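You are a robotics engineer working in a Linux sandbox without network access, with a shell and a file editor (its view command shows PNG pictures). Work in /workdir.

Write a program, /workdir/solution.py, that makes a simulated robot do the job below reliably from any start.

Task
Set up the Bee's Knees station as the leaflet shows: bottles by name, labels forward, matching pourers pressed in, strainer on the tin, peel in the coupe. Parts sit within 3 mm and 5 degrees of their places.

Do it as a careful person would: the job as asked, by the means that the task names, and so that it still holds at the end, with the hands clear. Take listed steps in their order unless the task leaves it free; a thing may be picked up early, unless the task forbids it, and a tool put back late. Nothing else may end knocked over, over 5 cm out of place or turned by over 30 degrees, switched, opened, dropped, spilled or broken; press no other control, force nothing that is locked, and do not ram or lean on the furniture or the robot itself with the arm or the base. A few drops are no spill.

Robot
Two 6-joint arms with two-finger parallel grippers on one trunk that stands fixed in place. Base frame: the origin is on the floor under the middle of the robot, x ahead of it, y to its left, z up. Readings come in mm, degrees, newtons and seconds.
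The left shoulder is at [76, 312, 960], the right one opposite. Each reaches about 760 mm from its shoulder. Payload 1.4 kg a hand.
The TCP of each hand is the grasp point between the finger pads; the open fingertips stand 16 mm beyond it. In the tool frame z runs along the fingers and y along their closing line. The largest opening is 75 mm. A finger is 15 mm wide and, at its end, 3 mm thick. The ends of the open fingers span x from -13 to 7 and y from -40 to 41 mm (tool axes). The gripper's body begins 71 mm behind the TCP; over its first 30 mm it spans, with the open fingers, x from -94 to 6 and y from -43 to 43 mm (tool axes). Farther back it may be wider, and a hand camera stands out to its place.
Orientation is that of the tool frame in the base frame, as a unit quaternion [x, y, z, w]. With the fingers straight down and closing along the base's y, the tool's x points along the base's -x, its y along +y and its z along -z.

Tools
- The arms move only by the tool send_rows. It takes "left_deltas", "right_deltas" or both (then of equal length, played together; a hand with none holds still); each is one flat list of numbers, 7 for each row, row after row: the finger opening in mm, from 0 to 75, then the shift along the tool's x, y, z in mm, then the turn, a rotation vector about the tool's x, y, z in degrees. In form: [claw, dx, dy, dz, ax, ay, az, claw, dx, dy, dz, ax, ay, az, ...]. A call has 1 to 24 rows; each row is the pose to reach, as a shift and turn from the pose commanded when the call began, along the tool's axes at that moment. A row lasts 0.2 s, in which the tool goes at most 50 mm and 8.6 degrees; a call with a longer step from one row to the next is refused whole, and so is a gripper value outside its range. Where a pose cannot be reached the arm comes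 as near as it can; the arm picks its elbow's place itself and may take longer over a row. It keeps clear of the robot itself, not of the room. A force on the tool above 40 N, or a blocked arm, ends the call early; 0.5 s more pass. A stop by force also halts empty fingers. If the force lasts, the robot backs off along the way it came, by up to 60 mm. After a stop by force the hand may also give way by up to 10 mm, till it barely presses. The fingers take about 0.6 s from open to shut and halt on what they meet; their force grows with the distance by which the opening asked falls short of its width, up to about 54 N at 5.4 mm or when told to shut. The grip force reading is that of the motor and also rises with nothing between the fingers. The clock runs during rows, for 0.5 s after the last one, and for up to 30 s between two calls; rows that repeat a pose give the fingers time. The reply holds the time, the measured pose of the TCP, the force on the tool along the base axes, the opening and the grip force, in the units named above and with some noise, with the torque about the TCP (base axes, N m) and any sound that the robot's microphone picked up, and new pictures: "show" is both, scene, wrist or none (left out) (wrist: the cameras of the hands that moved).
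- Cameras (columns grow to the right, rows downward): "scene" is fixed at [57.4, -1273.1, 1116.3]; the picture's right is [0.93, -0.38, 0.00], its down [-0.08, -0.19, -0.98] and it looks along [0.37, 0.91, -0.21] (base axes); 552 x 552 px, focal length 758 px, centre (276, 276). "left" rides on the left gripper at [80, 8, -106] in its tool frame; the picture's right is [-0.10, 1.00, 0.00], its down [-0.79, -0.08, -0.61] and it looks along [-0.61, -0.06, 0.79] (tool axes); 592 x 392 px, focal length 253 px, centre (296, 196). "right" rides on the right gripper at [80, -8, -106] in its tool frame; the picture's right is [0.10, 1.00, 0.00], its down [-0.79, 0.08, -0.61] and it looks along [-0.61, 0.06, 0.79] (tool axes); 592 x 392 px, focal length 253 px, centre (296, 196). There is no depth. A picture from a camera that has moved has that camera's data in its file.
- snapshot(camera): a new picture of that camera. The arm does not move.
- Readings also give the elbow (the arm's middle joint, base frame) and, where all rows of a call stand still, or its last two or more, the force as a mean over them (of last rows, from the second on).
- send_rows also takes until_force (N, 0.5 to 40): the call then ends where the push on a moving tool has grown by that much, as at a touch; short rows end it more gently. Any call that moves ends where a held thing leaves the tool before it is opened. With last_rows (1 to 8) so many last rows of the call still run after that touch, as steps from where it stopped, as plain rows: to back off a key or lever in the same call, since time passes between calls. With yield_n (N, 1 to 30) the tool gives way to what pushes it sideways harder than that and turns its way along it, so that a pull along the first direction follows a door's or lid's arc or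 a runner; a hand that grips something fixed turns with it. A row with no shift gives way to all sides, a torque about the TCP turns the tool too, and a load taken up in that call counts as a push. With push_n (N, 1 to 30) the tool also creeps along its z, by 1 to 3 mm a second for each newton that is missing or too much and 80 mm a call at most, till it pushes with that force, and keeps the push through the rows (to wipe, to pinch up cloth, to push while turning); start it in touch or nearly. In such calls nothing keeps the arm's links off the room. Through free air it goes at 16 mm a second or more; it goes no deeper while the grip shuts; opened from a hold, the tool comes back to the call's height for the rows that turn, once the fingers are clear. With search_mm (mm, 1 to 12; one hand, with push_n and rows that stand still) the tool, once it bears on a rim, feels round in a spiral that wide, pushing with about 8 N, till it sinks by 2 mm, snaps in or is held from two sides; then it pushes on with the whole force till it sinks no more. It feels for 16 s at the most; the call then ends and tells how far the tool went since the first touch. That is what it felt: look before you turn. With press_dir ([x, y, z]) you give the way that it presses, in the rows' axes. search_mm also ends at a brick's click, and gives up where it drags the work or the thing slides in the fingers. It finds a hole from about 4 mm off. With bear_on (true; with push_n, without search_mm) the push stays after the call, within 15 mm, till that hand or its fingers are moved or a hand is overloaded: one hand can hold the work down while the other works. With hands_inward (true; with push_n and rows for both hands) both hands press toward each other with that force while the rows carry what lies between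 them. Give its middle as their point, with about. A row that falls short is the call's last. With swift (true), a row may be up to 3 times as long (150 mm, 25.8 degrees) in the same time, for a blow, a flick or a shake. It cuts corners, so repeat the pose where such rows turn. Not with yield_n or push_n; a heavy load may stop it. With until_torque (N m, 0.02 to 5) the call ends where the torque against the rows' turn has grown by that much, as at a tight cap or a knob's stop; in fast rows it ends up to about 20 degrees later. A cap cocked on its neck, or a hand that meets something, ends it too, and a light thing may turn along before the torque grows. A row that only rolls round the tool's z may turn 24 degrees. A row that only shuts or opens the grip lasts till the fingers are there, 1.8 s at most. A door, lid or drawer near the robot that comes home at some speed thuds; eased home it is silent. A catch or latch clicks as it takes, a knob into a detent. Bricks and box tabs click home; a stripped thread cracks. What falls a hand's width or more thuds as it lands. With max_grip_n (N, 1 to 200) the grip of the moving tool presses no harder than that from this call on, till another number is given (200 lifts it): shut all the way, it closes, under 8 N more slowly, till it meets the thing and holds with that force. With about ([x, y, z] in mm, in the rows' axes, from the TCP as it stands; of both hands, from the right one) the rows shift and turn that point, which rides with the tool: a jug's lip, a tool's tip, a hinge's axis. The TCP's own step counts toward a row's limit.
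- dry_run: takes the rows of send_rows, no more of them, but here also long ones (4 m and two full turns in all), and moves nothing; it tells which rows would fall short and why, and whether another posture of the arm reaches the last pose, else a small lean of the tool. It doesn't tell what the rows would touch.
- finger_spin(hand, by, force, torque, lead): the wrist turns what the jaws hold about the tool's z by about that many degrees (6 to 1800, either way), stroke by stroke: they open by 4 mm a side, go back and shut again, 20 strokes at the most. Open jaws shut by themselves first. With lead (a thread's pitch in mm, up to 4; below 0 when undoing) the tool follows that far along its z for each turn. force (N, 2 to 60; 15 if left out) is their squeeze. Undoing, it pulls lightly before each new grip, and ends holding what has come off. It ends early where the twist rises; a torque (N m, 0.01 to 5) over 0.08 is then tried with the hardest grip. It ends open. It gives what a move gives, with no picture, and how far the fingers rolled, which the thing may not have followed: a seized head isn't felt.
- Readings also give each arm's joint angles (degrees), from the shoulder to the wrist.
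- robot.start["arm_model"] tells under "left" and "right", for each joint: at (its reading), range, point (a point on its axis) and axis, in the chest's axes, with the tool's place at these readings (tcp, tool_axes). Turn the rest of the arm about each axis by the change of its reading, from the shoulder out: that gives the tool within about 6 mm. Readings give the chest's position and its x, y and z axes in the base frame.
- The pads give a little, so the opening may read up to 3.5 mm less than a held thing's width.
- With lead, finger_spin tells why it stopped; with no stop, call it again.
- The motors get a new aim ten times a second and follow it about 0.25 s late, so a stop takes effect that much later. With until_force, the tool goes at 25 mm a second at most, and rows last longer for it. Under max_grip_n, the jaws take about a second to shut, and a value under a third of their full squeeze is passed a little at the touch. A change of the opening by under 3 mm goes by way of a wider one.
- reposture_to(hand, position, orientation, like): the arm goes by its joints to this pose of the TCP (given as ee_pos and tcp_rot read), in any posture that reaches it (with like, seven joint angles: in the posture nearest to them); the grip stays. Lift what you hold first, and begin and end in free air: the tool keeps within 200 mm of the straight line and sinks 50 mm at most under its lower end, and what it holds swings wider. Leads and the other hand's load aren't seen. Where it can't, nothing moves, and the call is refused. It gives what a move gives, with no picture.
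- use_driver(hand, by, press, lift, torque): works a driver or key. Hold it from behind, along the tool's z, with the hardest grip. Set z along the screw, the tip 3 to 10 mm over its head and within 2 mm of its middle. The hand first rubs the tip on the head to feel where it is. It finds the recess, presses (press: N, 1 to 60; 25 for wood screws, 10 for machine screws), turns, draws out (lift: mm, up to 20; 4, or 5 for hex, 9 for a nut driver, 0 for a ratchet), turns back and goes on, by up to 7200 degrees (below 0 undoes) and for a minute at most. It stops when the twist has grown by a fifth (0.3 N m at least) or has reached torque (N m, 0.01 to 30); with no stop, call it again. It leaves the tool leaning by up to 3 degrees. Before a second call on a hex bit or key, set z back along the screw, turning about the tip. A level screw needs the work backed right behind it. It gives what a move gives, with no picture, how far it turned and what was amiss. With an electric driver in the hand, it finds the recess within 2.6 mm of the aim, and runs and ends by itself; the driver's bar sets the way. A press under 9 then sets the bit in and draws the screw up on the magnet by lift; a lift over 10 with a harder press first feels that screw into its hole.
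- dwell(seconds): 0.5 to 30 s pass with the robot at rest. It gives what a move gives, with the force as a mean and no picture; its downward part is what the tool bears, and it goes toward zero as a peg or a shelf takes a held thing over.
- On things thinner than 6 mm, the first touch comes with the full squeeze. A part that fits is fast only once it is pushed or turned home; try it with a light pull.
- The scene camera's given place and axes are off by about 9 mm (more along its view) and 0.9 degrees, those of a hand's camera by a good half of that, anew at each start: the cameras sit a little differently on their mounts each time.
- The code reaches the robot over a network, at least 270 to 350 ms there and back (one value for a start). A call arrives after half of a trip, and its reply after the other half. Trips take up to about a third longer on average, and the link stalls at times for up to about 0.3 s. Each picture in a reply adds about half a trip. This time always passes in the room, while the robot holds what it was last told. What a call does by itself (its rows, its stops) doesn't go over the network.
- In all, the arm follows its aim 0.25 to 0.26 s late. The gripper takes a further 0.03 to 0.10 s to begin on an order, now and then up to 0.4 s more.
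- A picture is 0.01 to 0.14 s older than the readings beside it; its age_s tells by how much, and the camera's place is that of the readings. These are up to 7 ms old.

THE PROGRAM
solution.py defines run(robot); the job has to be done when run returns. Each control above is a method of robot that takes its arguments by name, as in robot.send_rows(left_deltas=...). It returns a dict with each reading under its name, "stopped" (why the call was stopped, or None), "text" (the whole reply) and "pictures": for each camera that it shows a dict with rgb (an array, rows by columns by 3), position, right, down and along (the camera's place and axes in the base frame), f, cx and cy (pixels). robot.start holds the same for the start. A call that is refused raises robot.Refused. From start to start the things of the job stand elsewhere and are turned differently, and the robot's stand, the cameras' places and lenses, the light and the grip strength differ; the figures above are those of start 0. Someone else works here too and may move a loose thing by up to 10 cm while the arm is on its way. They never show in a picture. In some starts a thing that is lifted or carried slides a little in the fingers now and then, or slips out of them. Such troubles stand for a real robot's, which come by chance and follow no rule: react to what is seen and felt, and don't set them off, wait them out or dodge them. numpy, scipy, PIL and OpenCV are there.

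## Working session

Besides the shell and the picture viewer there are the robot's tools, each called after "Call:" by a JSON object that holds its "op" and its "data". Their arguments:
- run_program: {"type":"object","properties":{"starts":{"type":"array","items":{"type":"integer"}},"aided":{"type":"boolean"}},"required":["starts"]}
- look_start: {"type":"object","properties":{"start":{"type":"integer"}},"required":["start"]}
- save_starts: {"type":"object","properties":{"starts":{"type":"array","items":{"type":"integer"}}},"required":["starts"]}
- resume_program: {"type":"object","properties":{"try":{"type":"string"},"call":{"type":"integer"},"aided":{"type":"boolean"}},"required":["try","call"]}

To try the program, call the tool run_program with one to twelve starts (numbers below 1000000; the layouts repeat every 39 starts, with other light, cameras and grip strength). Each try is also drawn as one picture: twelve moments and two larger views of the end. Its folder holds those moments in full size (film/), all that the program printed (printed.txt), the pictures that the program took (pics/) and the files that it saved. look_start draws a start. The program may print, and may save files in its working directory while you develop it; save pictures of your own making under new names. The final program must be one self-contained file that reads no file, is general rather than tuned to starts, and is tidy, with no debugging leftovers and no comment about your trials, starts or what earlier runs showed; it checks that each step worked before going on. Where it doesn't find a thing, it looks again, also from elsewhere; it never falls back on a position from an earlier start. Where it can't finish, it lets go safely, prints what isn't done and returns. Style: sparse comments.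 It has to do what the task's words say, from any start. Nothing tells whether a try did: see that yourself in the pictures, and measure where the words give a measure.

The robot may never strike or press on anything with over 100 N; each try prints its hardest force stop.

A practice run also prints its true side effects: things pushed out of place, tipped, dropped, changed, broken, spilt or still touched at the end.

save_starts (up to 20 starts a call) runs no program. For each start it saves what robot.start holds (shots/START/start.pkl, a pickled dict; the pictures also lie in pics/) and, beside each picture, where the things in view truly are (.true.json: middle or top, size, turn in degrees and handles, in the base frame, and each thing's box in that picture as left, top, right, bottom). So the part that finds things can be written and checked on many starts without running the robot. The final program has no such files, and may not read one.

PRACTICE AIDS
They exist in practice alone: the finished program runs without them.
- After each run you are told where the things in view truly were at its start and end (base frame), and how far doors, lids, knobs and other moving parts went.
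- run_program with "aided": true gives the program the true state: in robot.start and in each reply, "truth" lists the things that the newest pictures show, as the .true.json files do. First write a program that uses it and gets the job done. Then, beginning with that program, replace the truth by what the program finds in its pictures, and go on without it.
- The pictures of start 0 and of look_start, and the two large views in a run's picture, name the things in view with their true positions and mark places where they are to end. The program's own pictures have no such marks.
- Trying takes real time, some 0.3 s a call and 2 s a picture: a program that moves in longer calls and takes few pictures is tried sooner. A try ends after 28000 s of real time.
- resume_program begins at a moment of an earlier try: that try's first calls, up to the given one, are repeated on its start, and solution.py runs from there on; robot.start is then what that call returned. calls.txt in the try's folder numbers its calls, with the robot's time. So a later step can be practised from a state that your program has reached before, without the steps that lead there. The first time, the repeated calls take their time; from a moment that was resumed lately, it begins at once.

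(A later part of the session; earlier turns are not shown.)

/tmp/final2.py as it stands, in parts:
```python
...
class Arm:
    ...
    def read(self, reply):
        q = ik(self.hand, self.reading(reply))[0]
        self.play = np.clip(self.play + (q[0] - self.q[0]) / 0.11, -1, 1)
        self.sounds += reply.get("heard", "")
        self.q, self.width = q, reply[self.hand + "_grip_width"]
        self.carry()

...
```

```bash
cd /workdir && cat > /tmp/mp.py <<'E'
import sys,glob,os
for run,call in [('049_start2052',180),('049_start2063',325),('049_start2063',863),('049_start2063',922),('049_start2065',1043)]:
    ns=sorted(int(os.path.basename(f).split('_')[0]) for f in glob.glob(f'/workdir/runs/{run}/pics/*.png'))
    ns=[n for n in ns if n>0]
    L=[l.split() for l in open(f'/workdir/runs/{run}/calls.txt') if l[0].isdigit()]
    sn=[int(l[0]) for i,l in enumerate(L) if l[3]=='snapshot']
    m=dict(zip(sn[::-1],ns[::-1]))
    before=[c for c in sn if c<call][-4:];after=[c for c in sn if c>call][:8]
    print(run,call,len(ns),len(sn),[(c,m[c]) for c in before],[(c,m[c]) for c in after])
E
python /tmp/mp.py; cat tools/pm.py
```

```text
049_start2052 180 278 278 [(151, 184), (155, 189), (162, 197), (166, 201)] [(185, 222), (188, 225), (193, 231), (196, 234), (200, 238), (204, 242), (215, 254), (226, 266)]
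049_start2063 325 262 262 [(300, 346), (304, 350), (310, 357), (314, 361)] [(330, 378), (333, 381), (338, 386), (341, 389), (344, 393), (348, 397), (358, 407), (369, 419)]
049_start2063 863 262 262 [(844, 908), (847, 911), (851, 916), (861, 926)] [(866, 931), (870, 935), (873, 938), (876, 941), (879, 944), (882, 947), (886, 951), (890, 955)]
049_start2063 922 262 262 [(900, 966), (903, 969), (906, 972), (910, 976)] [(925, 991), (929, 995), (932, 998), (935, 1001), (939, 1005), (949, 1015), (957, 1024), (960, 1027)]
049_start2065 1043 252 252 [(1024, 1090), (1027, 1093), (1031, 1097), (1041, 1107)] [(1047, 1114), (1050, 1117), (1053, 1120), (1057, 1124), (1060, 1127), (1064, 1131), (1071, 1138), (1074, 1141)]
import sys,glob,os,cv2,numpy as np
run,a,b=sys.argv[1],int(sys.argv[2]),int(sys.argv[3]); cols=int(sys.argv[4]) if len(sys.argv)>4 else 4
fs=sorted([(int(os.path.basename(f).split('_')[0]),f) for f in glob.glob(f'/workdir/runs/{run}/pics/*.png')])
fs=[x for x in fs if a<=x[0]<=b]
w=1600//cols;h=w*392//592
ims=[]
for n,f in fs:
    im=cv2.imread(f); im=(255*(im/255.)**0.7).astype(np.uint8); im=cv2.resize(im,(w,h),interpolation=cv2.INTER_AREA)
    cv2.putText(im,os.path.basename(f)[:-4],(3,14),0,.5,(0,255,255),1); ims.append(im)
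while len(ims)%cols: ims.append(np.zeros_like(ims[0]))
cv2.imwrite('/tmp/m.png',np.vstack([np.hstack(ims[i:i+cols]) for i in range(0,len(ims),cols)]))
print([n for n,f in fs])
```

```bash
cd /workdir && python tools/pm.py 049_start2052 184 290 4 && cp /tmp/m.png /tmp/m_a.png; python tools/pm.py 049_start2063 346 440 4 && cp /tmp/m.png /tmp/m_b.png; python tools/pm.py 049_start2063 905 1030 5 && cp /tmp/m.png /tmp/m_c.png; python tools/pm.py 049_start2065 1085 1175 5 && cp /tmp/m.png /tmp/m_d.png
```

```text
[184, 189, 197, 201, 222, 225, 231, 234, 238, 242, 254, 266, 270, 277, 279]
[346, 350, 357, 361, 378, 381, 386, 389, 393, 397, 407, 419, 424, 428, 430]
[908, 911, 916, 926, 931, 935, 938, 941, 944, 947, 951, 955, 959, 962, 966, 969, 972, 976, 991, 995, 998, 1001, 1005, 1015, 1024, 1027, 1030]
[1086, 1090, 1093, 1097, 1107, 1114, 1117, 1120, 1124, 1127, 1131, 1138, 1141, 1144, 1147, 1152, 1155, 1159, 1164, 1168, 1171, 1175]
```

View /tmp/m_a.png

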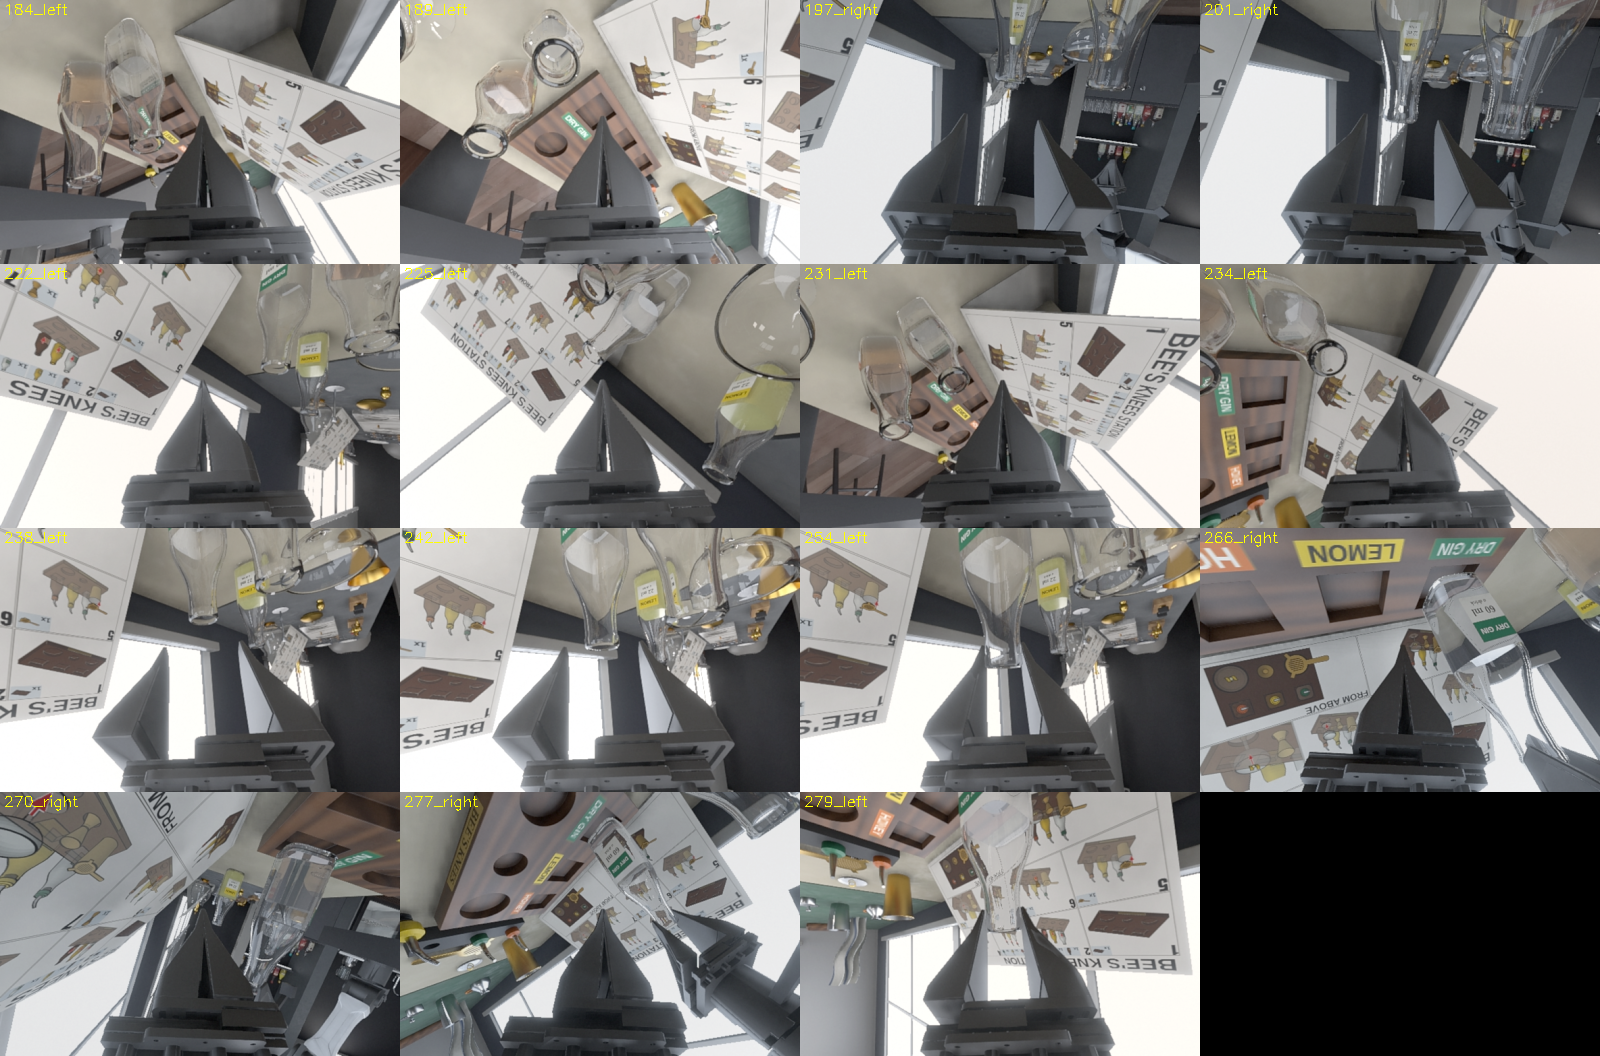

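View /tmp/m_b.png

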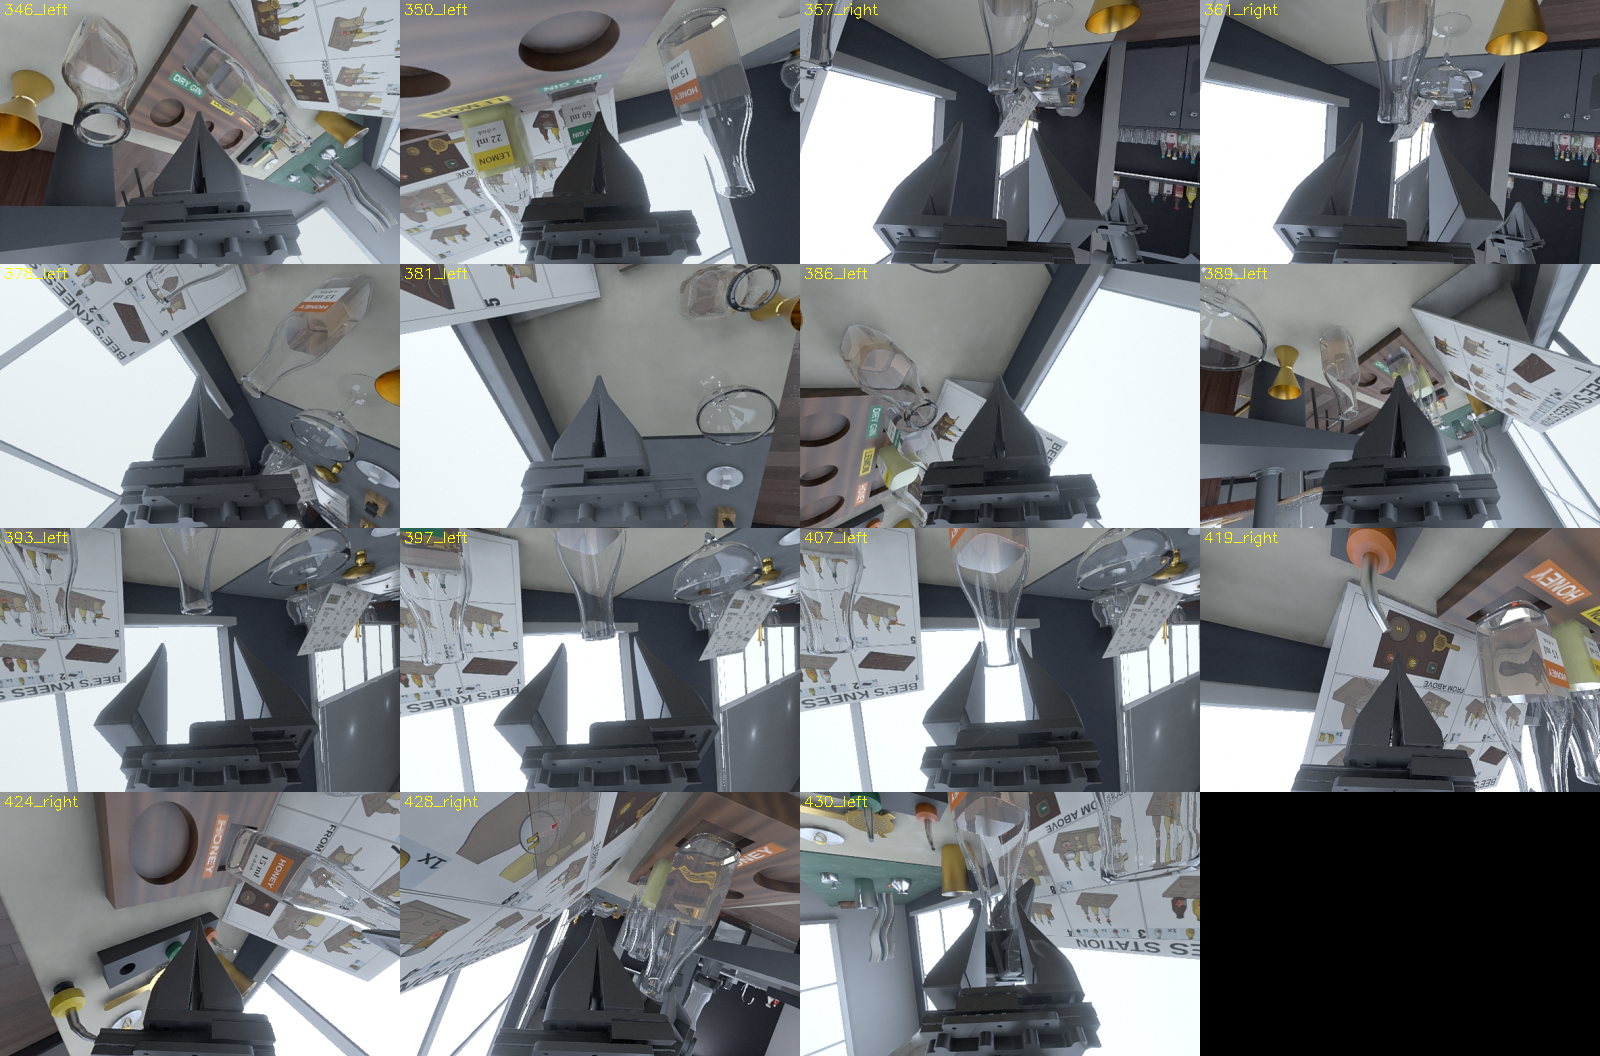

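View /tmp/m_c.png

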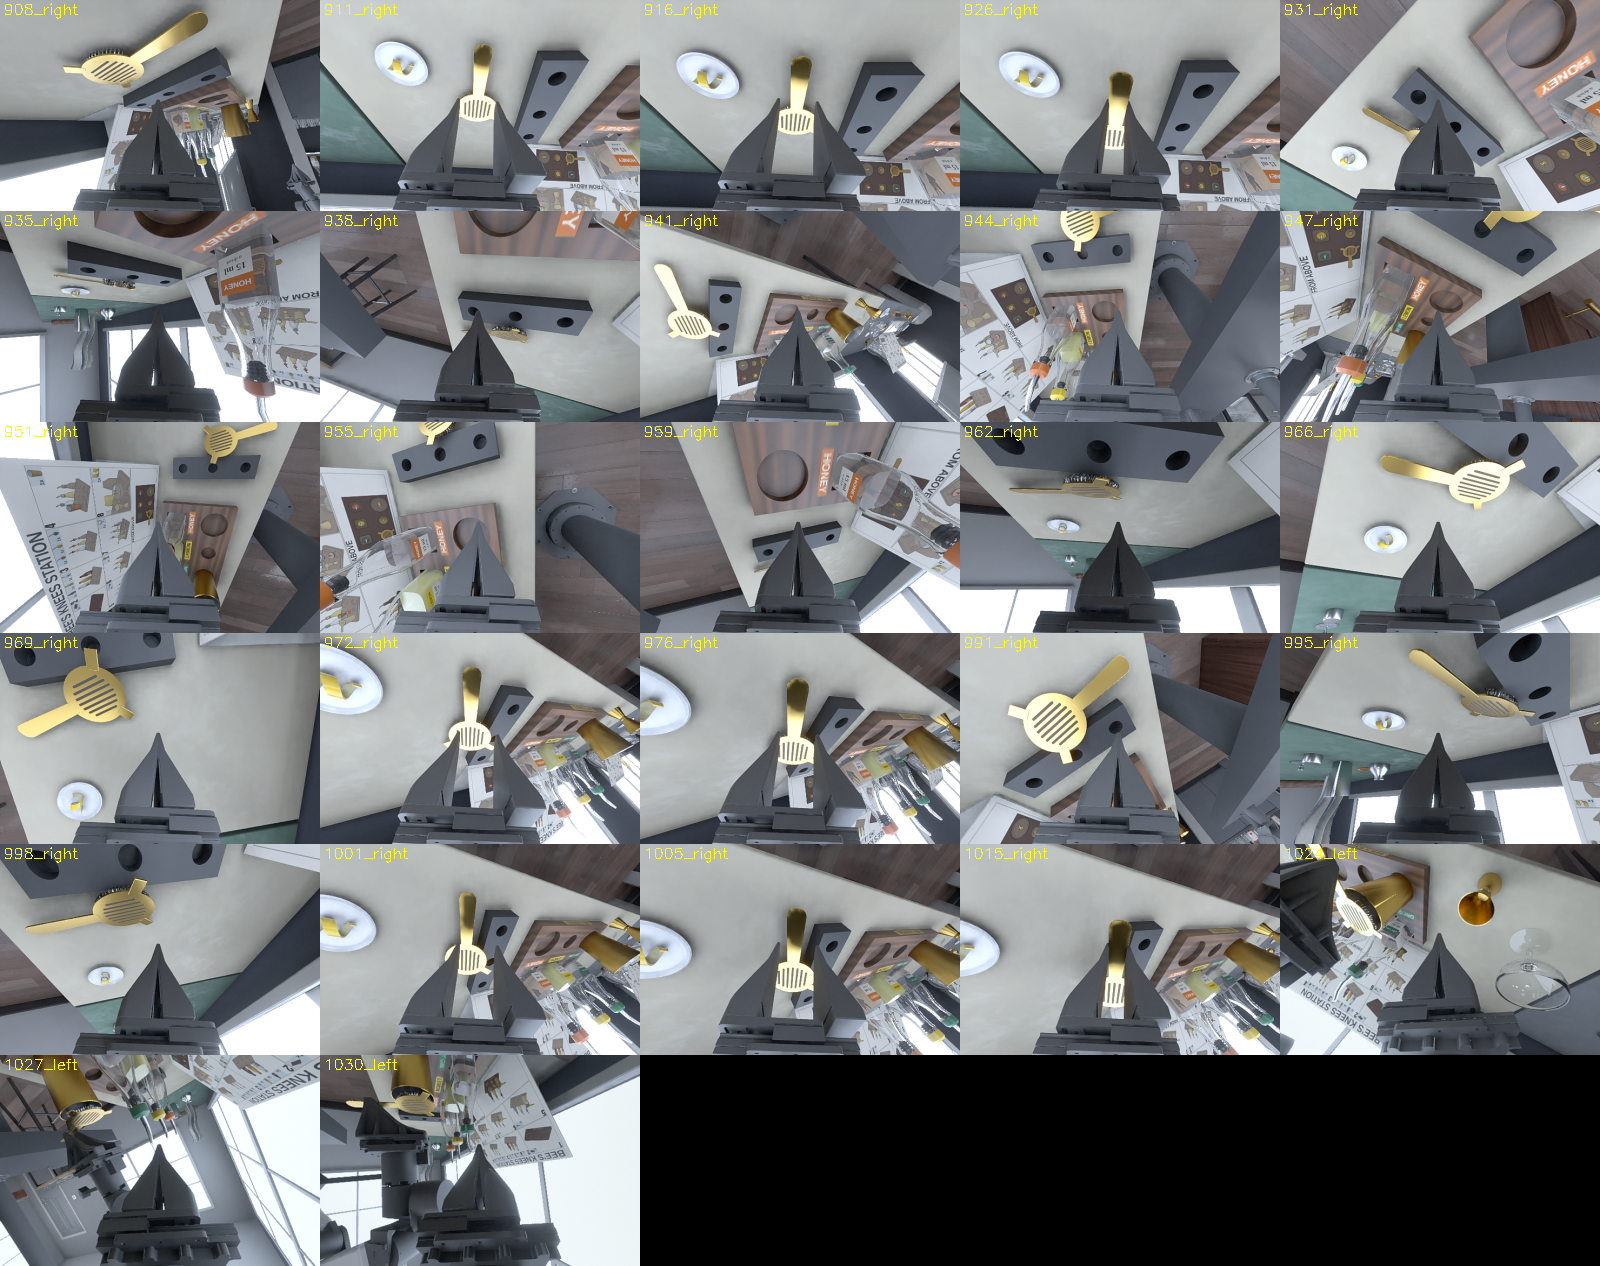

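View /tmp/m_d.png

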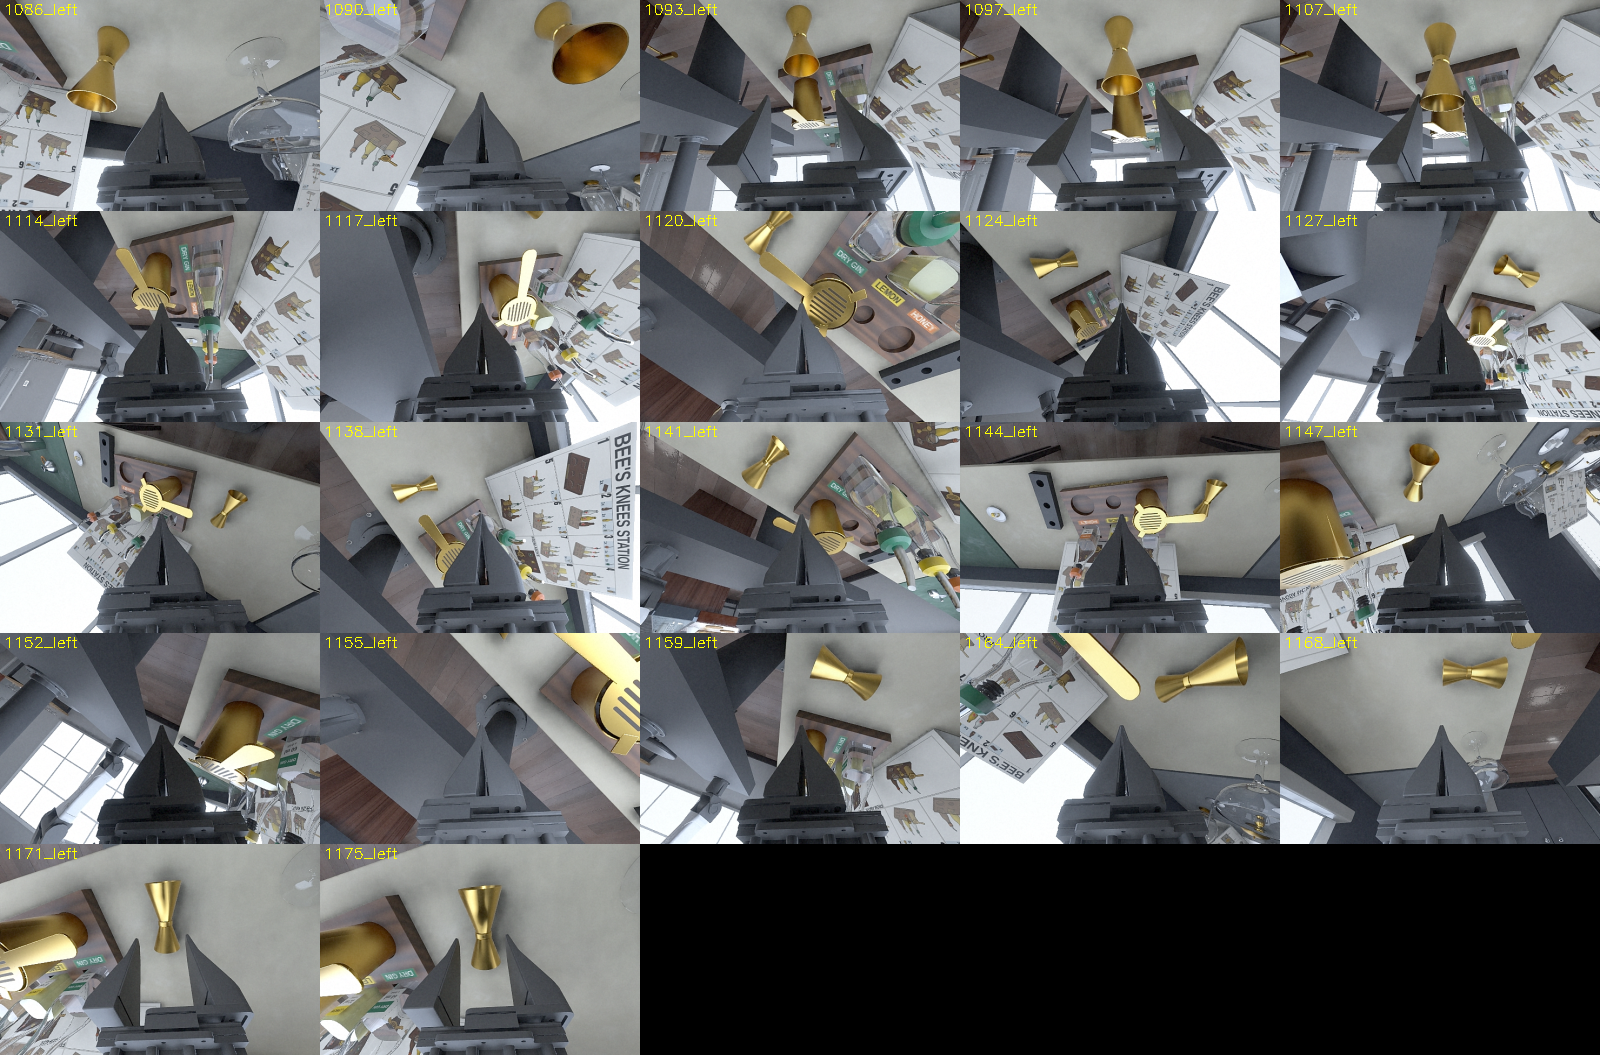

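```bash
cd /workdir && cmp solution.py /tmp/final2.py && cp solution.py /workdir/solution_final_copy.txt && cat > solution.py <<'E'
def run(robot):
    print("stopped:", robot.start.get("stopped"))
    print({k: v for k, v in robot.start.items() if "grip" in k or "sound" in k or "ee_pos" in k})
    print(robot.start.get("text", "")[:900])
E
```

```text
(no output)
```

Call:
{"op": "resume_program", "data": {"try": "049_start2052", "call": 179}}

```text
start 2052: the program ran to its end; ended at 369 s after 0 calls; force stops 0; side effects: none; picture: runs/050_start2052/film.png
truly, at the start (base frame, mm): station board middle [455.0, -100.0, 752.0], turned -90.0 degrees; gin service bottle middle [530.0, 127.0, 825.0], turned 8.0 degrees; lemon service bottle middle [549.0, 319.0, 825.0], turned -8.0 degrees; honey service bottle middle [448.0, 116.0, 825.0], turned -122.0 degrees; gold shaking tin middle [562.0, -438.0, 800.0], turned -178.0 degrees; gold strainer middle [411.0, -397.0, 746.0], turned 174.0 degrees; gold jigger middle [380.0, 352.0, 786.0], turned 14.0 degrees; service coupe middle [427.0, 236.0, 799.0], turned 102.0 degrees; lemon peel curl middle [471.0, -537.0, 752.0], turned -81.0 degrees; green pourer middle [423.0, -302.0, 788.0], turned -91.0 degrees; yellow pourer middle [321.0, -235.0, 782.0], turned -173.0 degrees; orange pourer middle [493.0, -303.0, 788.0], turned -91.0 degrees; pourer holder middle [422.0, -303.0, 752.0], turned -91.0 degrees; station leaflet middle [684.0, -100.0, 873.0], turned -90.0 degrees
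truly, at the end (base frame, mm): station board middle [455.0, -100.0, 752.0], turned -90.0 degrees; gin service bottle middle [524.0, 127.0, 825.0], turned 3.0 degrees; lemon service bottle middle [549.0, 319.0, 825.0], turned -8.0 degrees; honey service bottle middle [448.0, 116.0, 825.0], turned -122.0 degrees; gold shaking tin middle [562.0, -438.0, 800.0], turned -178.0 degrees; gold strainer middle [411.0, -397.0, 746.0], turned 174.0 degrees; gold jigger middle [380.0, 352.0, 786.0], turned 14.0 degrees; service coupe middle [427.0, 236.0, 799.0], turned 102.0 degrees; lemon peel curl middle [471.0, -537.0, 752.0], turned -81.0 degrees; green pourer middle [423.0, -302.0, 788.0], turned -91.0 degrees; yellow pourer middle [321.0, -235.0, 782.0], turned -173.0 degrees; orange pourer middle [493.0, -303.0, 788.0], turned -91.0 degrees; station leaflet middle [684.0, -100.0, 873.0], turned -90.0 degrees; sugar lump middle [380.0, 543.0, 752.0], turned -75.0 degrees; sugar lump middle [380.0, 577.0, 752.0], turned -105.0 degrees; sugar dish middle [380.0, 560.0, 744.0], turned -90.0 degrees
stopped: None
{'left_ee_pos': [231.9, 503.2, 1104.0], 'left_grip_width': 0.0, 'left_grip_force': 39.9, 'right_ee_pos': [530.4, 98.9, 989.9], 'right_grip_width': 60.0, 'right_grip_force': 0.2}
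clock: 368.9
left_ee_pos: [231.9, 503.2, 1104.0]
left_tcp_rot: [-0.406, 0.879, 0.104, 0.225]
left_wrist_force: [-0.1, -0.1, 0.1]
left_moment: [-0.01, -0.05, -0.04]
left_grip_width: 0.0
left_grip_force: 39.9
left_joint angles: [-49.8, -11.8, 0.0, 87.8, 75.3, 89.9, -0.2]
left_elbow: [38.1, 274.0, 1217.8]
right_ee_pos: [530.4, 98.9, 989.9]
right_tcp_rot: [-0.526, 0.641, 0.337, 0.446]
right_wrist_force: [0.7, 0.9, -0.7]
right_moment: [0.06, -0.06, -0.04]
right_grip_width: 60.0
right_grip_force: 0.2
right_joint angles: [31.3, 41.8, 0.0, 68.2, 9.9, 49.0, -22.9]
right_elbow: [226.9, -198.0, 1157.2]
right joints allow a turn about the tool's z of: [140.0, -90.0]
chest position: [-0.1, -0.0, 960.0]
chest axes: [[1.0, 0.0, 0.0], [0.0, 1.0, 0.0], [0.0, 0.0, 1.0]]
```

Call:
{"op": "resume_program", "data": {"try": "049_start2052", "call": 178}}

```text
start 2052: the program ran to its end; ended at 367 s after 0 calls; force stops 0; side effects: none; picture: runs/051_start2052/film.png
truly, at the start (base frame, mm): station board middle [455.0, -100.0, 752.0], turned -90.0 degrees; gin service bottle middle [530.0, 127.0, 825.0], turned 8.0 degrees; lemon service bottle middle [549.0, 319.0, 825.0], turned -8.0 degrees; honey service bottle middle [448.0, 116.0, 825.0], turned -122.0 degrees; gold shaking tin middle [562.0, -438.0, 800.0], turned -178.0 degrees; gold strainer middle [411.0, -397.0, 746.0], turned 174.0 degrees; gold jigger middle [380.0, 352.0, 786.0], turned 14.0 degrees; service coupe middle [427.0, 236.0, 799.0], turned 102.0 degrees; lemon peel curl middle [471.0, -537.0, 752.0], turned -81.0 degrees; green pourer middle [423.0, -302.0, 788.0], turned -91.0 degrees; yellow pourer middle [321.0, -235.0, 782.0], turned -173.0 degrees; orange pourer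 middle [493.0, -303.0, 788.0], turned -91.0 degrees; pourer holder middle [422.0, -303.0, 752.0], turned -91.0 degrees; station leaflet middle [684.0, -100.0, 873.0], turned -90.0 degrees
truly, at the end (base frame, mm): station board middle [455.0, -100.0, 752.0], turned -90.0 degrees; gin service bottle middle [524.0, 127.0, 825.0], turned 3.0 degrees; lemon service bottle middle [549.0, 319.0, 825.0], turned -8.0 degrees; honey service bottle middle [448.0, 116.0, 825.0], turned -122.0 degrees; gold shaking tin middle [562.0, -438.0, 800.0], turned -178.0 degrees; gold strainer middle [411.0, -397.0, 746.0], turned 174.0 degrees; gold jigger middle [380.0, 352.0, 786.0], turned 14.0 degrees; service coupe middle [427.0, 236.0, 799.0], turned 102.0 degrees; lemon peel curl middle [471.0, -537.0, 752.0], turned -81.0 degrees; green pourer middle [423.0, -302.0, 788.0], turned -91.0 degrees; yellow pourer middle [321.0, -235.0, 782.0], turned -173.0 degrees; orange pourer middle [493.0, -303.0, 788.0], turned -91.0 degrees; station leaflet middle [684.0, -100.0, 873.0], turned -90.0 degrees; sugar lump middle [380.0, 543.0, 752.0], turned -75.0 degrees; sugar lump middle [380.0, 577.0, 752.0], turned -105.0 degrees; sugar dish middle [380.0, 560.0, 744.0], turned -90.0 degrees
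stopped: None
{'left_ee_pos': [231.9, 503.2, 1104.0], 'left_grip_width': 0.0, 'left_grip_force': 39.0, 'right_ee_pos': [535.2, 132.8, 947.1], 'right_grip_width': 60.0, 'right_grip_force': 0.0}
clock: 366.6
left_ee_pos: [231.9, 503.2, 1104.0]
left_tcp_rot: [-0.406, 0.879, 0.104, 0.225]
left_wrist_force: [-0.1, -0.1, 0.1]
left_mean force: [0.11, -0.33, -0.21]
left_moment: [0.03, 0.03, 0.01]
left_grip_width: 0.0
left_grip_force: 39.0
left_joint angles: [-49.8, -11.8, 0.0, 87.8, 75.3, 89.9, -0.2]
left_elbow: [38.1, 273.9, 1218.0]
right_ee_pos: [535.2, 132.8, 947.1]
right_tcp_rot: [-0.527, 0.638, 0.337, 0.449]
right_wrist_force: [0.2, -1.2, 0.1]
right_mean force: [-0.15, 0.04, 0.14]
right_moment: [0.03, 0.02, -0.03]
right_grip_width: 60.0
right_grip_force: 0.0
right_joint angles: [34.1, 49.2, 0.0, 65.5, 3.5, 51.2, -21.3]
right_elbow: [242.0, -177.0, 1132.1]
right joints allow a turn about the tool's z of: [140.0, -90.0]
chest position: [-0.1, -0.0, 960.0]
chest axes: [[1.0, 0.0, 0.0], [0.0, 1.0, 0.0], [0.0, 0.0, 1.0]]
```

Call:
{"op": "resume_program", "data": {"try": "049_start2063", "call": 323}}

```text
start 2063: the program ran to its end; ended at 650 s after 0 calls; force stops 0; side effects: none; picture: runs/052_start2063/film.png
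truly, at the start (base frame, mm): station board middle [458.0, -71.0, 752.0], turned -86.0 degrees; gin service bottle middle [549.0, 212.0, 825.0], turned -67.0 degrees; lemon service bottle middle [537.0, 292.0, 825.0], turned 83.0 degrees; honey service bottle middle [440.0, 147.0, 825.0], turned -4.0 degrees; gold shaking tin middle [639.0, -467.0, 800.0], turned 104.0 degrees; gold strainer middle [427.0, -415.0, 746.0], turned -180.0 degrees; gold jigger middle [345.0, 186.0, 786.0], turned 53.0 degrees; service coupe middle [418.0, 304.0, 799.0], turned -135.0 degrees; lemon peel curl middle [393.0, -517.0, 752.0], turned -105.0 degrees; green pourer middle [452.0, -314.0, 788.0], turned -84.0 degrees; yellow pourer middle [319.0, -338.0, 782.0], turned 176.0 degrees; orange pourer middle [522.0, -307.0, 788.0], turned -84.0 degrees; peel dish middle [395.0, -517.0, 744.0], turned -125.0 degrees; sugar lump middle [380.0, 543.0, 752.0], turned -75.0 degrees; sugar lump middle [380.0, 577.0, 752.0], turned -105.0 degrees; sugar dish middle [380.0, 560.0, 744.0], turned -90.0 degrees
truly, at the end (base frame, mm): station board middle [458.0, -71.0, 752.0], turned -86.0 degrees; gin service bottle middle [507.0, 27.0, 834.0], turned -86.0 degrees; lemon service bottle middle [513.0, -66.0, 834.0], turned -87.0 degrees; honey service bottle middle [438.0, 147.0, 825.0], turned -7.0 degrees; gold shaking tin middle [639.0, -467.0, 800.0], turned 104.0 degrees; gold strainer middle [427.0, -415.0, 746.0], turned -180.0 degrees; gold jigger middle [345.0, 186.0, 786.0], turned 53.0 degrees; service coupe middle [418.0, 304.0, 799.0], turned -135.0 degrees; lemon peel curl middle [393.0, -517.0, 752.0], turned -105.0 degrees; green pourer middle [452.0, -314.0,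 788.0], turned -84.0 degrees; yellow pourer middle [319.0, -338.0, 782.0], turned 176.0 degrees; orange pourer middle [522.0, -307.0, 788.0], turned -84.0 degrees; station leaflet middle [684.0, -100.0, 873.0], turned -90.0 degrees; sugar lump middle [380.0, 543.0, 752.0], turned -75.0 degrees; sugar lump middle [380.0, 577.0, 752.0], turned -105.0 degrees; sugar dish middle [380.0, 560.0, 744.0], turned -90.0 degrees
stopped: None
{'left_ee_pos': [231.8, 505.2, 1103.4], 'left_grip_width': 0.0, 'left_grip_force': 41.4, 'right_ee_pos': [441.0, 160.9, 967.8], 'right_grip_width': 60.2, 'right_grip_force': 0.0}
clock: 649.7
left_ee_pos: [231.8, 505.2, 1103.4]
left_tcp_rot: [-0.412, 0.876, 0.109, 0.228]
left_wrist_force: [-0.7, -0.4, -0.7]
left_mean force: [0.25, -0.12, -0.18]
left_moment: [-0.03, 0.0, -0.01]
left_grip_width: 0.0
left_grip_force: 41.4
left_joint angles: [-49.9, -12.1, 0.0, 88.4, 74.4, 90.4, 0.3]
left_elbow: [37.0, 273.1, 1218.0]
right_ee_pos: [441.0, 160.9, 967.8]
right_tcp_rot: [-0.45, 0.72, 0.284, 0.445]
right_wrist_force: [-0.2, -0.3, -0.8]
right_mean force: [-0.11, -0.18, 0.08]
right_moment: [-0.02, 0.02, 0.02]
right_grip_width: 60.2
right_grip_force: 0.0
right_joint angles: [46.5, 33.2, 0.0, 85.7, -1.4, 73.8, -7.7]
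right_elbow: [173.0, -181.1, 1181.0]
right joints allow a turn about the tool's z of: [120.0, -110.0]
chest position: [-0.0, 0.1, 960.0]
chest axes: [[1.0, 0.0, 0.0], [0.0, 1.0, 0.0], [0.0, 0.0, 1.0]]
```

Call:
{"op": "resume_program", "data": {"try": "049_start2063", "call": 920}}

```text
start 2063: the program ran to its end; ended at 1738 s after 0 calls; force stops 0; side effects: none; picture: runs/053_start2063/film.png
truly, at the start (base frame, mm): station board middle [458.0, -71.0, 752.0], turned -86.0 degrees; gin service bottle middle [549.0, 212.0, 825.0], turned -67.0 degrees; lemon service bottle middle [537.0, 292.0, 825.0], turned 83.0 degrees; honey service bottle middle [440.0, 147.0, 825.0], turned -4.0 degrees; gold shaking tin middle [639.0, -467.0, 800.0], turned 104.0 degrees; gold strainer middle [427.0, -415.0, 746.0], turned -180.0 degrees; gold jigger middle [345.0, 186.0, 786.0], turned 53.0 degrees; service coupe middle [418.0, 304.0, 799.0], turned -135.0 degrees; lemon peel curl middle [393.0, -517.0, 752.0], turned -105.0 degrees; green pourer middle [452.0, -314.0, 788.0], turned -84.0 degrees; yellow pourer middle [319.0, -338.0, 782.0], turned 176.0 degrees; orange pourer middle [522.0, -307.0, 788.0], turned -84.0 degrees; peel dish middle [395.0, -517.0, 744.0], turned -125.0 degrees; sugar lump middle [380.0, 543.0, 752.0], turned -75.0 degrees; sugar lump middle [380.0, 577.0, 752.0], turned -105.0 degrees; sugar dish middle [380.0, 560.0, 744.0], turned -90.0 degrees
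truly, at the end (base frame, mm): station board middle [458.0, -71.0, 752.0], turned -86.0 degrees; gin service bottle middle [507.0, 26.0, 834.0], turned -86.0 degrees; lemon service bottle middle [513.0, -66.0, 834.0], turned -87.0 degrees; honey service bottle middle [519.0, -163.0, 834.0], turned -86.0 degrees; gold shaking tin middle [401.0, 22.0, 809.0], turned 165.0 degrees; gold strainer middle [524.0, -432.0, 746.0], turned 75.0 degrees; gold jigger middle [345.0, 186.0, 786.0], turned 53.0 degrees; service coupe middle [418.0, 304.0, 799.0], turned -135.0 degrees; lemon peel curl middle [393.0, -517.0, 752.0], turned -105.0 degrees; green pourer middle [507.0, 27.0, 943.0], turned -86.0 degrees; yellow pourer middle [513.0, -65.0, 943.0], turned -86.0 degrees; orange pourer middle [519.0, -162.0, 943.0], turned -86.0 degrees; pourer holder middle [452.0, -315.0, 752.0], turned -84.0 degrees; peel dish middle [395.0, -517.0, 744.0], turned -125.0 degrees; sugar lump middle [380.0, 543.0, 752.0], turned -75.0 degrees; sugar lump middle [380.0, 577.0, 752.0], turned -105.0 degrees
stopped: None
{'left_ee_pos': [231.6, 505.3, 1103.7], 'left_grip_width': 0.0, 'left_grip_force': 26.5, 'right_ee_pos': [388.7, -396.2, 792.6], 'right_grip_width': 37.9, 'right_grip_force': 0.0}
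clock: 1738.0
left_ee_pos: [231.6, 505.3, 1103.7]
left_tcp_rot: [-0.412, 0.876, 0.109, 0.228]
left_wrist_force: [-0.7, -0.2, -0.7]
left_mean force: [0.21, 0.08, -0.14]
left_moment: [-0.02, -0.01, -0.01]
left_grip_width: 0.0
left_grip_force: 26.5
left_joint angles: [-49.9, -12.0, 0.0, 88.3, 74.5, 90.4, 0.3]
left_elbow: [37.0, 273.1, 1218.0]
right_ee_pos: [388.7, -396.2, 792.6]
right_tcp_rot: [-0.142, 0.961, 0.217, 0.1]
right_wrist_force: [-0.2, -0.2, -0.7]
right_mean force: [-0.32, 0.32, 0.29]
right_moment: [-0.01, 0.02, 0.04]
right_grip_width: 37.9
right_grip_force: 0.0
right_joint angles: [-24.7, 37.8, 0.0, 100.7, 45.8, 62.6, -42.6]
right_elbow: [225.0, -376.1, 1169.0]
right joints allow a turn about the tool's z of: [170.0, -70.0]
chest position: [-0.0, 0.1, 960.0]
chest axes: [[1.0, 0.0, 0.0], [0.0, 1.0, 0.0], [0.0, 0.0, 1.0]]
```

Call:
{"op": "resume_program", "data": {"try": "049_start2052", "call": 177}}

```text
start 2052: the program ran to its end; ended at 365 s after 0 calls; force stops 0; side effects: none; picture: runs/054_start2052/film.png
truly, at the start (base frame, mm): station board middle [455.0, -100.0, 752.0], turned -90.0 degrees; gin service bottle middle [530.0, 127.0, 825.0], turned 8.0 degrees; lemon service bottle middle [549.0, 319.0, 825.0], turned -8.0 degrees; honey service bottle middle [448.0, 116.0, 825.0], turned -122.0 degrees; gold shaking tin middle [562.0, -438.0, 800.0], turned -178.0 degrees; gold strainer middle [411.0, -397.0, 746.0], turned 174.0 degrees; gold jigger middle [380.0, 352.0, 786.0], turned 14.0 degrees; service coupe middle [427.0, 236.0, 799.0], turned 102.0 degrees; lemon peel curl middle [471.0, -537.0, 752.0], turned -81.0 degrees; green pourer middle [423.0, -302.0, 788.0], turned -91.0 degrees; yellow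 pourer middle [321.0, -235.0, 782.0], turned -173.0 degrees; orange pourer middle [493.0, -303.0, 788.0], turned -91.0 degrees; pourer holder middle [422.0, -303.0, 752.0], turned -91.0 degrees; station leaflet middle [684.0, -100.0, 873.0], turned -90.0 degrees
truly, at the end (base frame, mm): station board middle [455.0, -100.0, 752.0], turned -90.0 degrees; gin service bottle middle [524.0, 127.0, 825.0], turned 3.0 degrees; lemon service bottle middle [549.0, 319.0, 825.0], turned -8.0 degrees; honey service bottle middle [448.0, 116.0, 825.0], turned -122.0 degrees; gold shaking tin middle [562.0, -438.0, 800.0], turned -178.0 degrees; gold strainer middle [411.0, -397.0, 746.0], turned 174.0 degrees; gold jigger middle [380.0, 352.0, 786.0], turned 14.0 degrees; service coupe middle [427.0, 236.0, 799.0], turned 102.0 degrees; lemon peel curl middle [471.0, -537.0, 752.0], turned -81.0 degrees; green pourer middle [423.0, -302.0, 788.0], turned -91.0 degrees; yellow pourer middle [321.0, -235.0, 782.0], turned -173.0 degrees; orange pourer middle [493.0, -303.0, 788.0], turned -91.0 degrees; station leaflet middle [684.0, -100.0, 873.0], turned -90.0 degrees; sugar lump middle [380.0, 543.0, 752.0], turned -75.0 degrees; sugar lump middle [380.0, 577.0, 752.0], turned -105.0 degrees; sugar dish middle [380.0, 560.0, 744.0], turned -90.0 degrees
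stopped: None
{'left_ee_pos': [231.9, 503.2, 1104.0], 'left_grip_width': 0.0, 'left_grip_force': 39.0, 'right_ee_pos': [535.0, 132.7, 948.2], 'right_grip_width': 0.0, 'right_grip_force': 40.1}
clock: 364.8
left_ee_pos: [231.9, 503.2, 1104.0]
left_tcp_rot: [-0.406, 0.879, 0.104, 0.225]
left_wrist_force: [-0.1, -0.1, 0.1]
left_mean force: [0.15, -0.46, -0.32]
left_moment: [0.03, 0.03, 0.01]
left_grip_width: 0.0
left_grip_force: 39.0
left_joint angles: [-49.8, -11.8, 0.0, 87.8, 75.3, 89.9, -0.2]
left_elbow: [38.1, 273.9, 1218.0]
right_ee_pos: [535.0, 132.7, 948.2]
right_tcp_rot: [-0.528, 0.639, 0.338, 0.447]
right_wrist_force: [0.8, -0.9, 0.3]
right_mean force: [-0.6, -0.26, 0.26]
right_moment: [0.03, 0.03, -0.02]
right_grip_width: 0.0
right_grip_force: 40.1
right_joint angles: [34.1, 49.2, 0.0, 65.1, 4.2, 51.2, -21.3]
right_elbow: [242.0, -177.0, 1132.1]
right joints allow a turn about the tool's z of: [140.0, -90.0]
chest position: [-0.1, -0.0, 960.0]
chest axes: [[1.0, 0.0, 0.0], [0.0, 1.0, 0.0], [0.0, 0.0, 1.0]]
```

Call:
{"op": "resume_program", "data": {"try": "049_start2063", "call": 322}}

```text
start 2063: the program ran to its end; ended at 648 s after 0 calls; force stops 0; side effects: none; picture: runs/055_start2063/film.png
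truly, at the start (base frame, mm): station board middle [458.0, -71.0, 752.0], turned -86.0 degrees; gin service bottle middle [549.0, 212.0, 825.0], turned -67.0 degrees; lemon service bottle middle [537.0, 292.0, 825.0], turned 83.0 degrees; honey service bottle middle [440.0, 147.0, 825.0], turned -4.0 degrees; gold shaking tin middle [639.0, -467.0, 800.0], turned 104.0 degrees; gold strainer middle [427.0, -415.0, 746.0], turned -180.0 degrees; gold jigger middle [345.0, 186.0, 786.0], turned 53.0 degrees; service coupe middle [418.0, 304.0, 799.0], turned -135.0 degrees; lemon peel curl middle [393.0, -517.0, 752.0], turned -105.0 degrees; green pourer middle [452.0, -314.0, 788.0], turned -84.0 degrees; yellow pourer middle [319.0, -338.0, 782.0], turned 176.0 degrees; orange pourer middle [522.0, -307.0, 788.0], turned -84.0 degrees; peel dish middle [395.0, -517.0, 744.0], turned -125.0 degrees; sugar lump middle [380.0, 543.0, 752.0], turned -75.0 degrees; sugar lump middle [380.0, 577.0, 752.0], turned -105.0 degrees; sugar dish middle [380.0, 560.0, 744.0], turned -90.0 degrees
truly, at the end (base frame, mm): station board middle [458.0, -71.0, 752.0], turned -86.0 degrees; gin service bottle middle [507.0, 27.0, 834.0], turned -86.0 degrees; lemon service bottle middle [513.0, -66.0, 834.0], turned -87.0 degrees; honey service bottle middle [438.0, 147.0, 825.0], turned -7.0 degrees; gold shaking tin middle [639.0, -467.0, 800.0], turned 104.0 degrees; gold strainer middle [427.0, -415.0, 746.0], turned -180.0 degrees; gold jigger middle [345.0, 186.0, 786.0], turned 53.0 degrees; service coupe middle [418.0, 304.0, 799.0], turned -135.0 degrees; lemon peel curl middle [393.0, -517.0, 752.0], turned -105.0 degrees; green pourer middle [452.0, -314.0,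 788.0], turned -84.0 degrees; yellow pourer middle [319.0, -338.0, 782.0], turned 176.0 degrees; orange pourer middle [522.0, -307.0, 788.0], turned -84.0 degrees; station leaflet middle [684.0, -100.0, 873.0], turned -90.0 degrees; sugar lump middle [380.0, 543.0, 752.0], turned -75.0 degrees; sugar lump middle [380.0, 577.0, 752.0], turned -105.0 degrees; sugar dish middle [380.0, 560.0, 744.0], turned -90.0 degrees
stopped: stopped in row 1 (right hand): the held thing left the tool; the commanded pose is now the measured one
{'left_ee_pos': [231.8, 505.3, 1103.4], 'left_grip_width': 0.0, 'left_grip_force': 41.2, 'right_ee_pos': [440.6, 160.4, 966.8], 'right_grip_width': 0.0, 'right_grip_force': 41.9}
clock: 647.8
left_ee_pos: [231.8, 505.3, 1103.4]
left_tcp_rot: [-0.412, 0.876, 0.109, 0.228]
left_wrist_force: [-0.8, -0.6, -1.1]
left_moment: [0.02, 0.01, -0.02]
left_grip_width: 0.0
left_grip_force: 41.2
left_joint angles: [-49.9, -12.1, 0.0, 88.4, 74.4, 90.4, 0.3]
left_elbow: [37.0, 272.9, 1217.9]
right_ee_pos: [440.6, 160.4, 966.8]
right_tcp_rot: [-0.451, 0.721, 0.284, 0.442]
right_wrist_force: [-0.1, -0.2, 0.0]
right_moment: [-0.02, 0.0, -0.04]
right_grip_width: 0.0
right_grip_force: 41.9
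right_joint angles: [46.5, 33.2, 0.0, 85.7, -1.1, 73.8, -7.7]
right_elbow: [173.0, -180.9, 1181.0]
right joints allow a turn about the tool's z of: [120.0, -110.0]
chest position: [-0.0, 0.1, 960.0]
chest axes: [[1.0, 0.0, 0.0], [0.0, 1.0, 0.0], [0.0, 0.0, 1.0]]
stopped in row 1 (right hand): the held thing left the tool; the commanded pose is now the measured one
```

```bash
cd /workdir && cp /tmp/final2.py solution.py && cmp solution.py solution_final_copy.txt && rm solution_final_copy.txt && wc -l solution.py && python -c "import ast;ast.parse(open('solution.py').read());print('parses')"; ls runs/049_start2045 | head; [ -f runs/049_start2045/solution.py ] && cmp runs/049_start2045/solution.py solution.py && echo "same as tried"; grep -n -i "peel" solution.py | head -60; grep -n "^class Thing" -A22 solution.py; grep -n "def best_fit" -A22 solution.py; ls -d runs/048*/state*.pkl | tail -3
```

```text
2266 solution.py
parses
calls.txt
film
film.png
pics
printed.txt
solution.py
same as tried
631:class Peel(Shape):
1734:            if isinstance(thing.shape, Peel) and dish is not None:
1749:                whole = fit.completeness() > max(self.DOUBT, 0.7 * fit.quality * isinstance(thing.shape, Peel))
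2077:    ORDER = BOTTLES + POURERS + ("tin", "strainer", "jigger", "coupe", "peel")
2086:            "peel": Peel()}
2088:        seats = {"strainer": ("tin", (0, 0, 110), 180), "peel": ("coupe", (0, 0, 71), 0)}
2102:        turns = TURNS if thing.shape.round else TURNS[::18] if isinstance(thing.shape, Peel) else TURNS[:1]
702:class Thing:
703-    def __init__(self, name, shape, T=None):
704-        self.name, self.shape, self.pose = name, shape, T
705-        self.doubt, self.shunned, self.fast = 0.0, [], False
706-
707-    def middle(self):
708-        return apply(self.pose, self.shape.middle)
709-
710-    def gap(self, points, within):
711-        """Distance of points from the thing; exact only where it is less than within."""
712-        p = apply(inv(self.pose), points)
713-        gap = box_gap(p, self.shape.middle, self.shape.half)
714-        near = gap < within
715-        if near.any():
716-            gap[near] = np.maximum(gap[near], self.shape.gap(p[near]))
717-        return gap
718-
719-    def hides(self, points, eye):
720-        back = inv(self.pose)
721-        p = apply(back, points)
722-        ray = apply(back, eye) - p
723-        length = norm(ray)
724-        ray = ray / length[:, None] + 1e-9
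896:def best_fit(*terms):
897-    """The search is random, so a fit is tried more than once."""
898-    return max((Fit(*terms) for _ in range(3)), key=lambda fit: fit.evidence)
899-
900-
901-# ---------------------------------------------------------------- the robot's own body
902-
903-FINGER = np.array([(x, r + 0.04 * max(-z, 0), z, r) for z, r, xs in (
904-    (15, 1.5, (7, 1, -5)), (9, 2, (6.5, -2, -10)), (1, 2.5, (6, -6, -16)), (-9, 3.5, (5, -10, -24)),
905-    (-21, 5.5, (3, -15, -33)), (-35, 8.5, (1, -21, -43)), (-53, 13, (-3, -27, -51, -75))) for x in xs])
906-PALM = np.array([(x, y, -85, 23) for x in (-15, -44, -73) for y in (-25, 25)]
907-                + [(x, y, -68, 13) for x in (-6, -82) for y in (-58, -30, 0, 30, 58)]
908-                + [(-44, 0, z, 32) for z in (-115, -145, -175)]
909-                + [(x, 0, -123, 11) for x in (5, 30, 55)] + [(90, y, -119, 19) for y in (-8, 8)], float)
910-LIMBS = ((4, np.array([(x, 0, 0, 38) for x in (-25, 25)], float)),
911-         (3, np.array([(0, 0, 0, 42), (35, 0, -35, 36), (50, 0, -74, 42)], float)),
912-         (2, np.array([(x, 0, min(x, 60), 45) for x in (0, 50, 100, 150, 200)], float)),
913-         (1, np.array([(0, 0, z, 52) for z in (50, 100, 150, 200)], float)),
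914-         (0, np.array([(5, 0, z, 62) for z in (-60, 0)], float)))
915-FINGER_HULL = np.array([(7, 0, 17), (7, 2, 17), (-7, 0, 16), (-7, 2.5, 16), (9, 22, -47), (9, 24, -66), (9, 3, -62),
916-                        (-20, 0, 1), (-90, 2, -53), (-90, 25, -53)], float)
917-PALM_HULL = np.stack(grid((-94, 7), (-76, 76), (-58, -101)), 1)
918-GRIPPER = np.vstack([np.stack([FINGER, FINGER * (1, -1, 1, 1)], 1).reshape(-1, 4), PALM])
runs/048_start1023/state456.pkl
runs/048_start1026/state102.pkl
runs/048_start1026/state211.pkl
```

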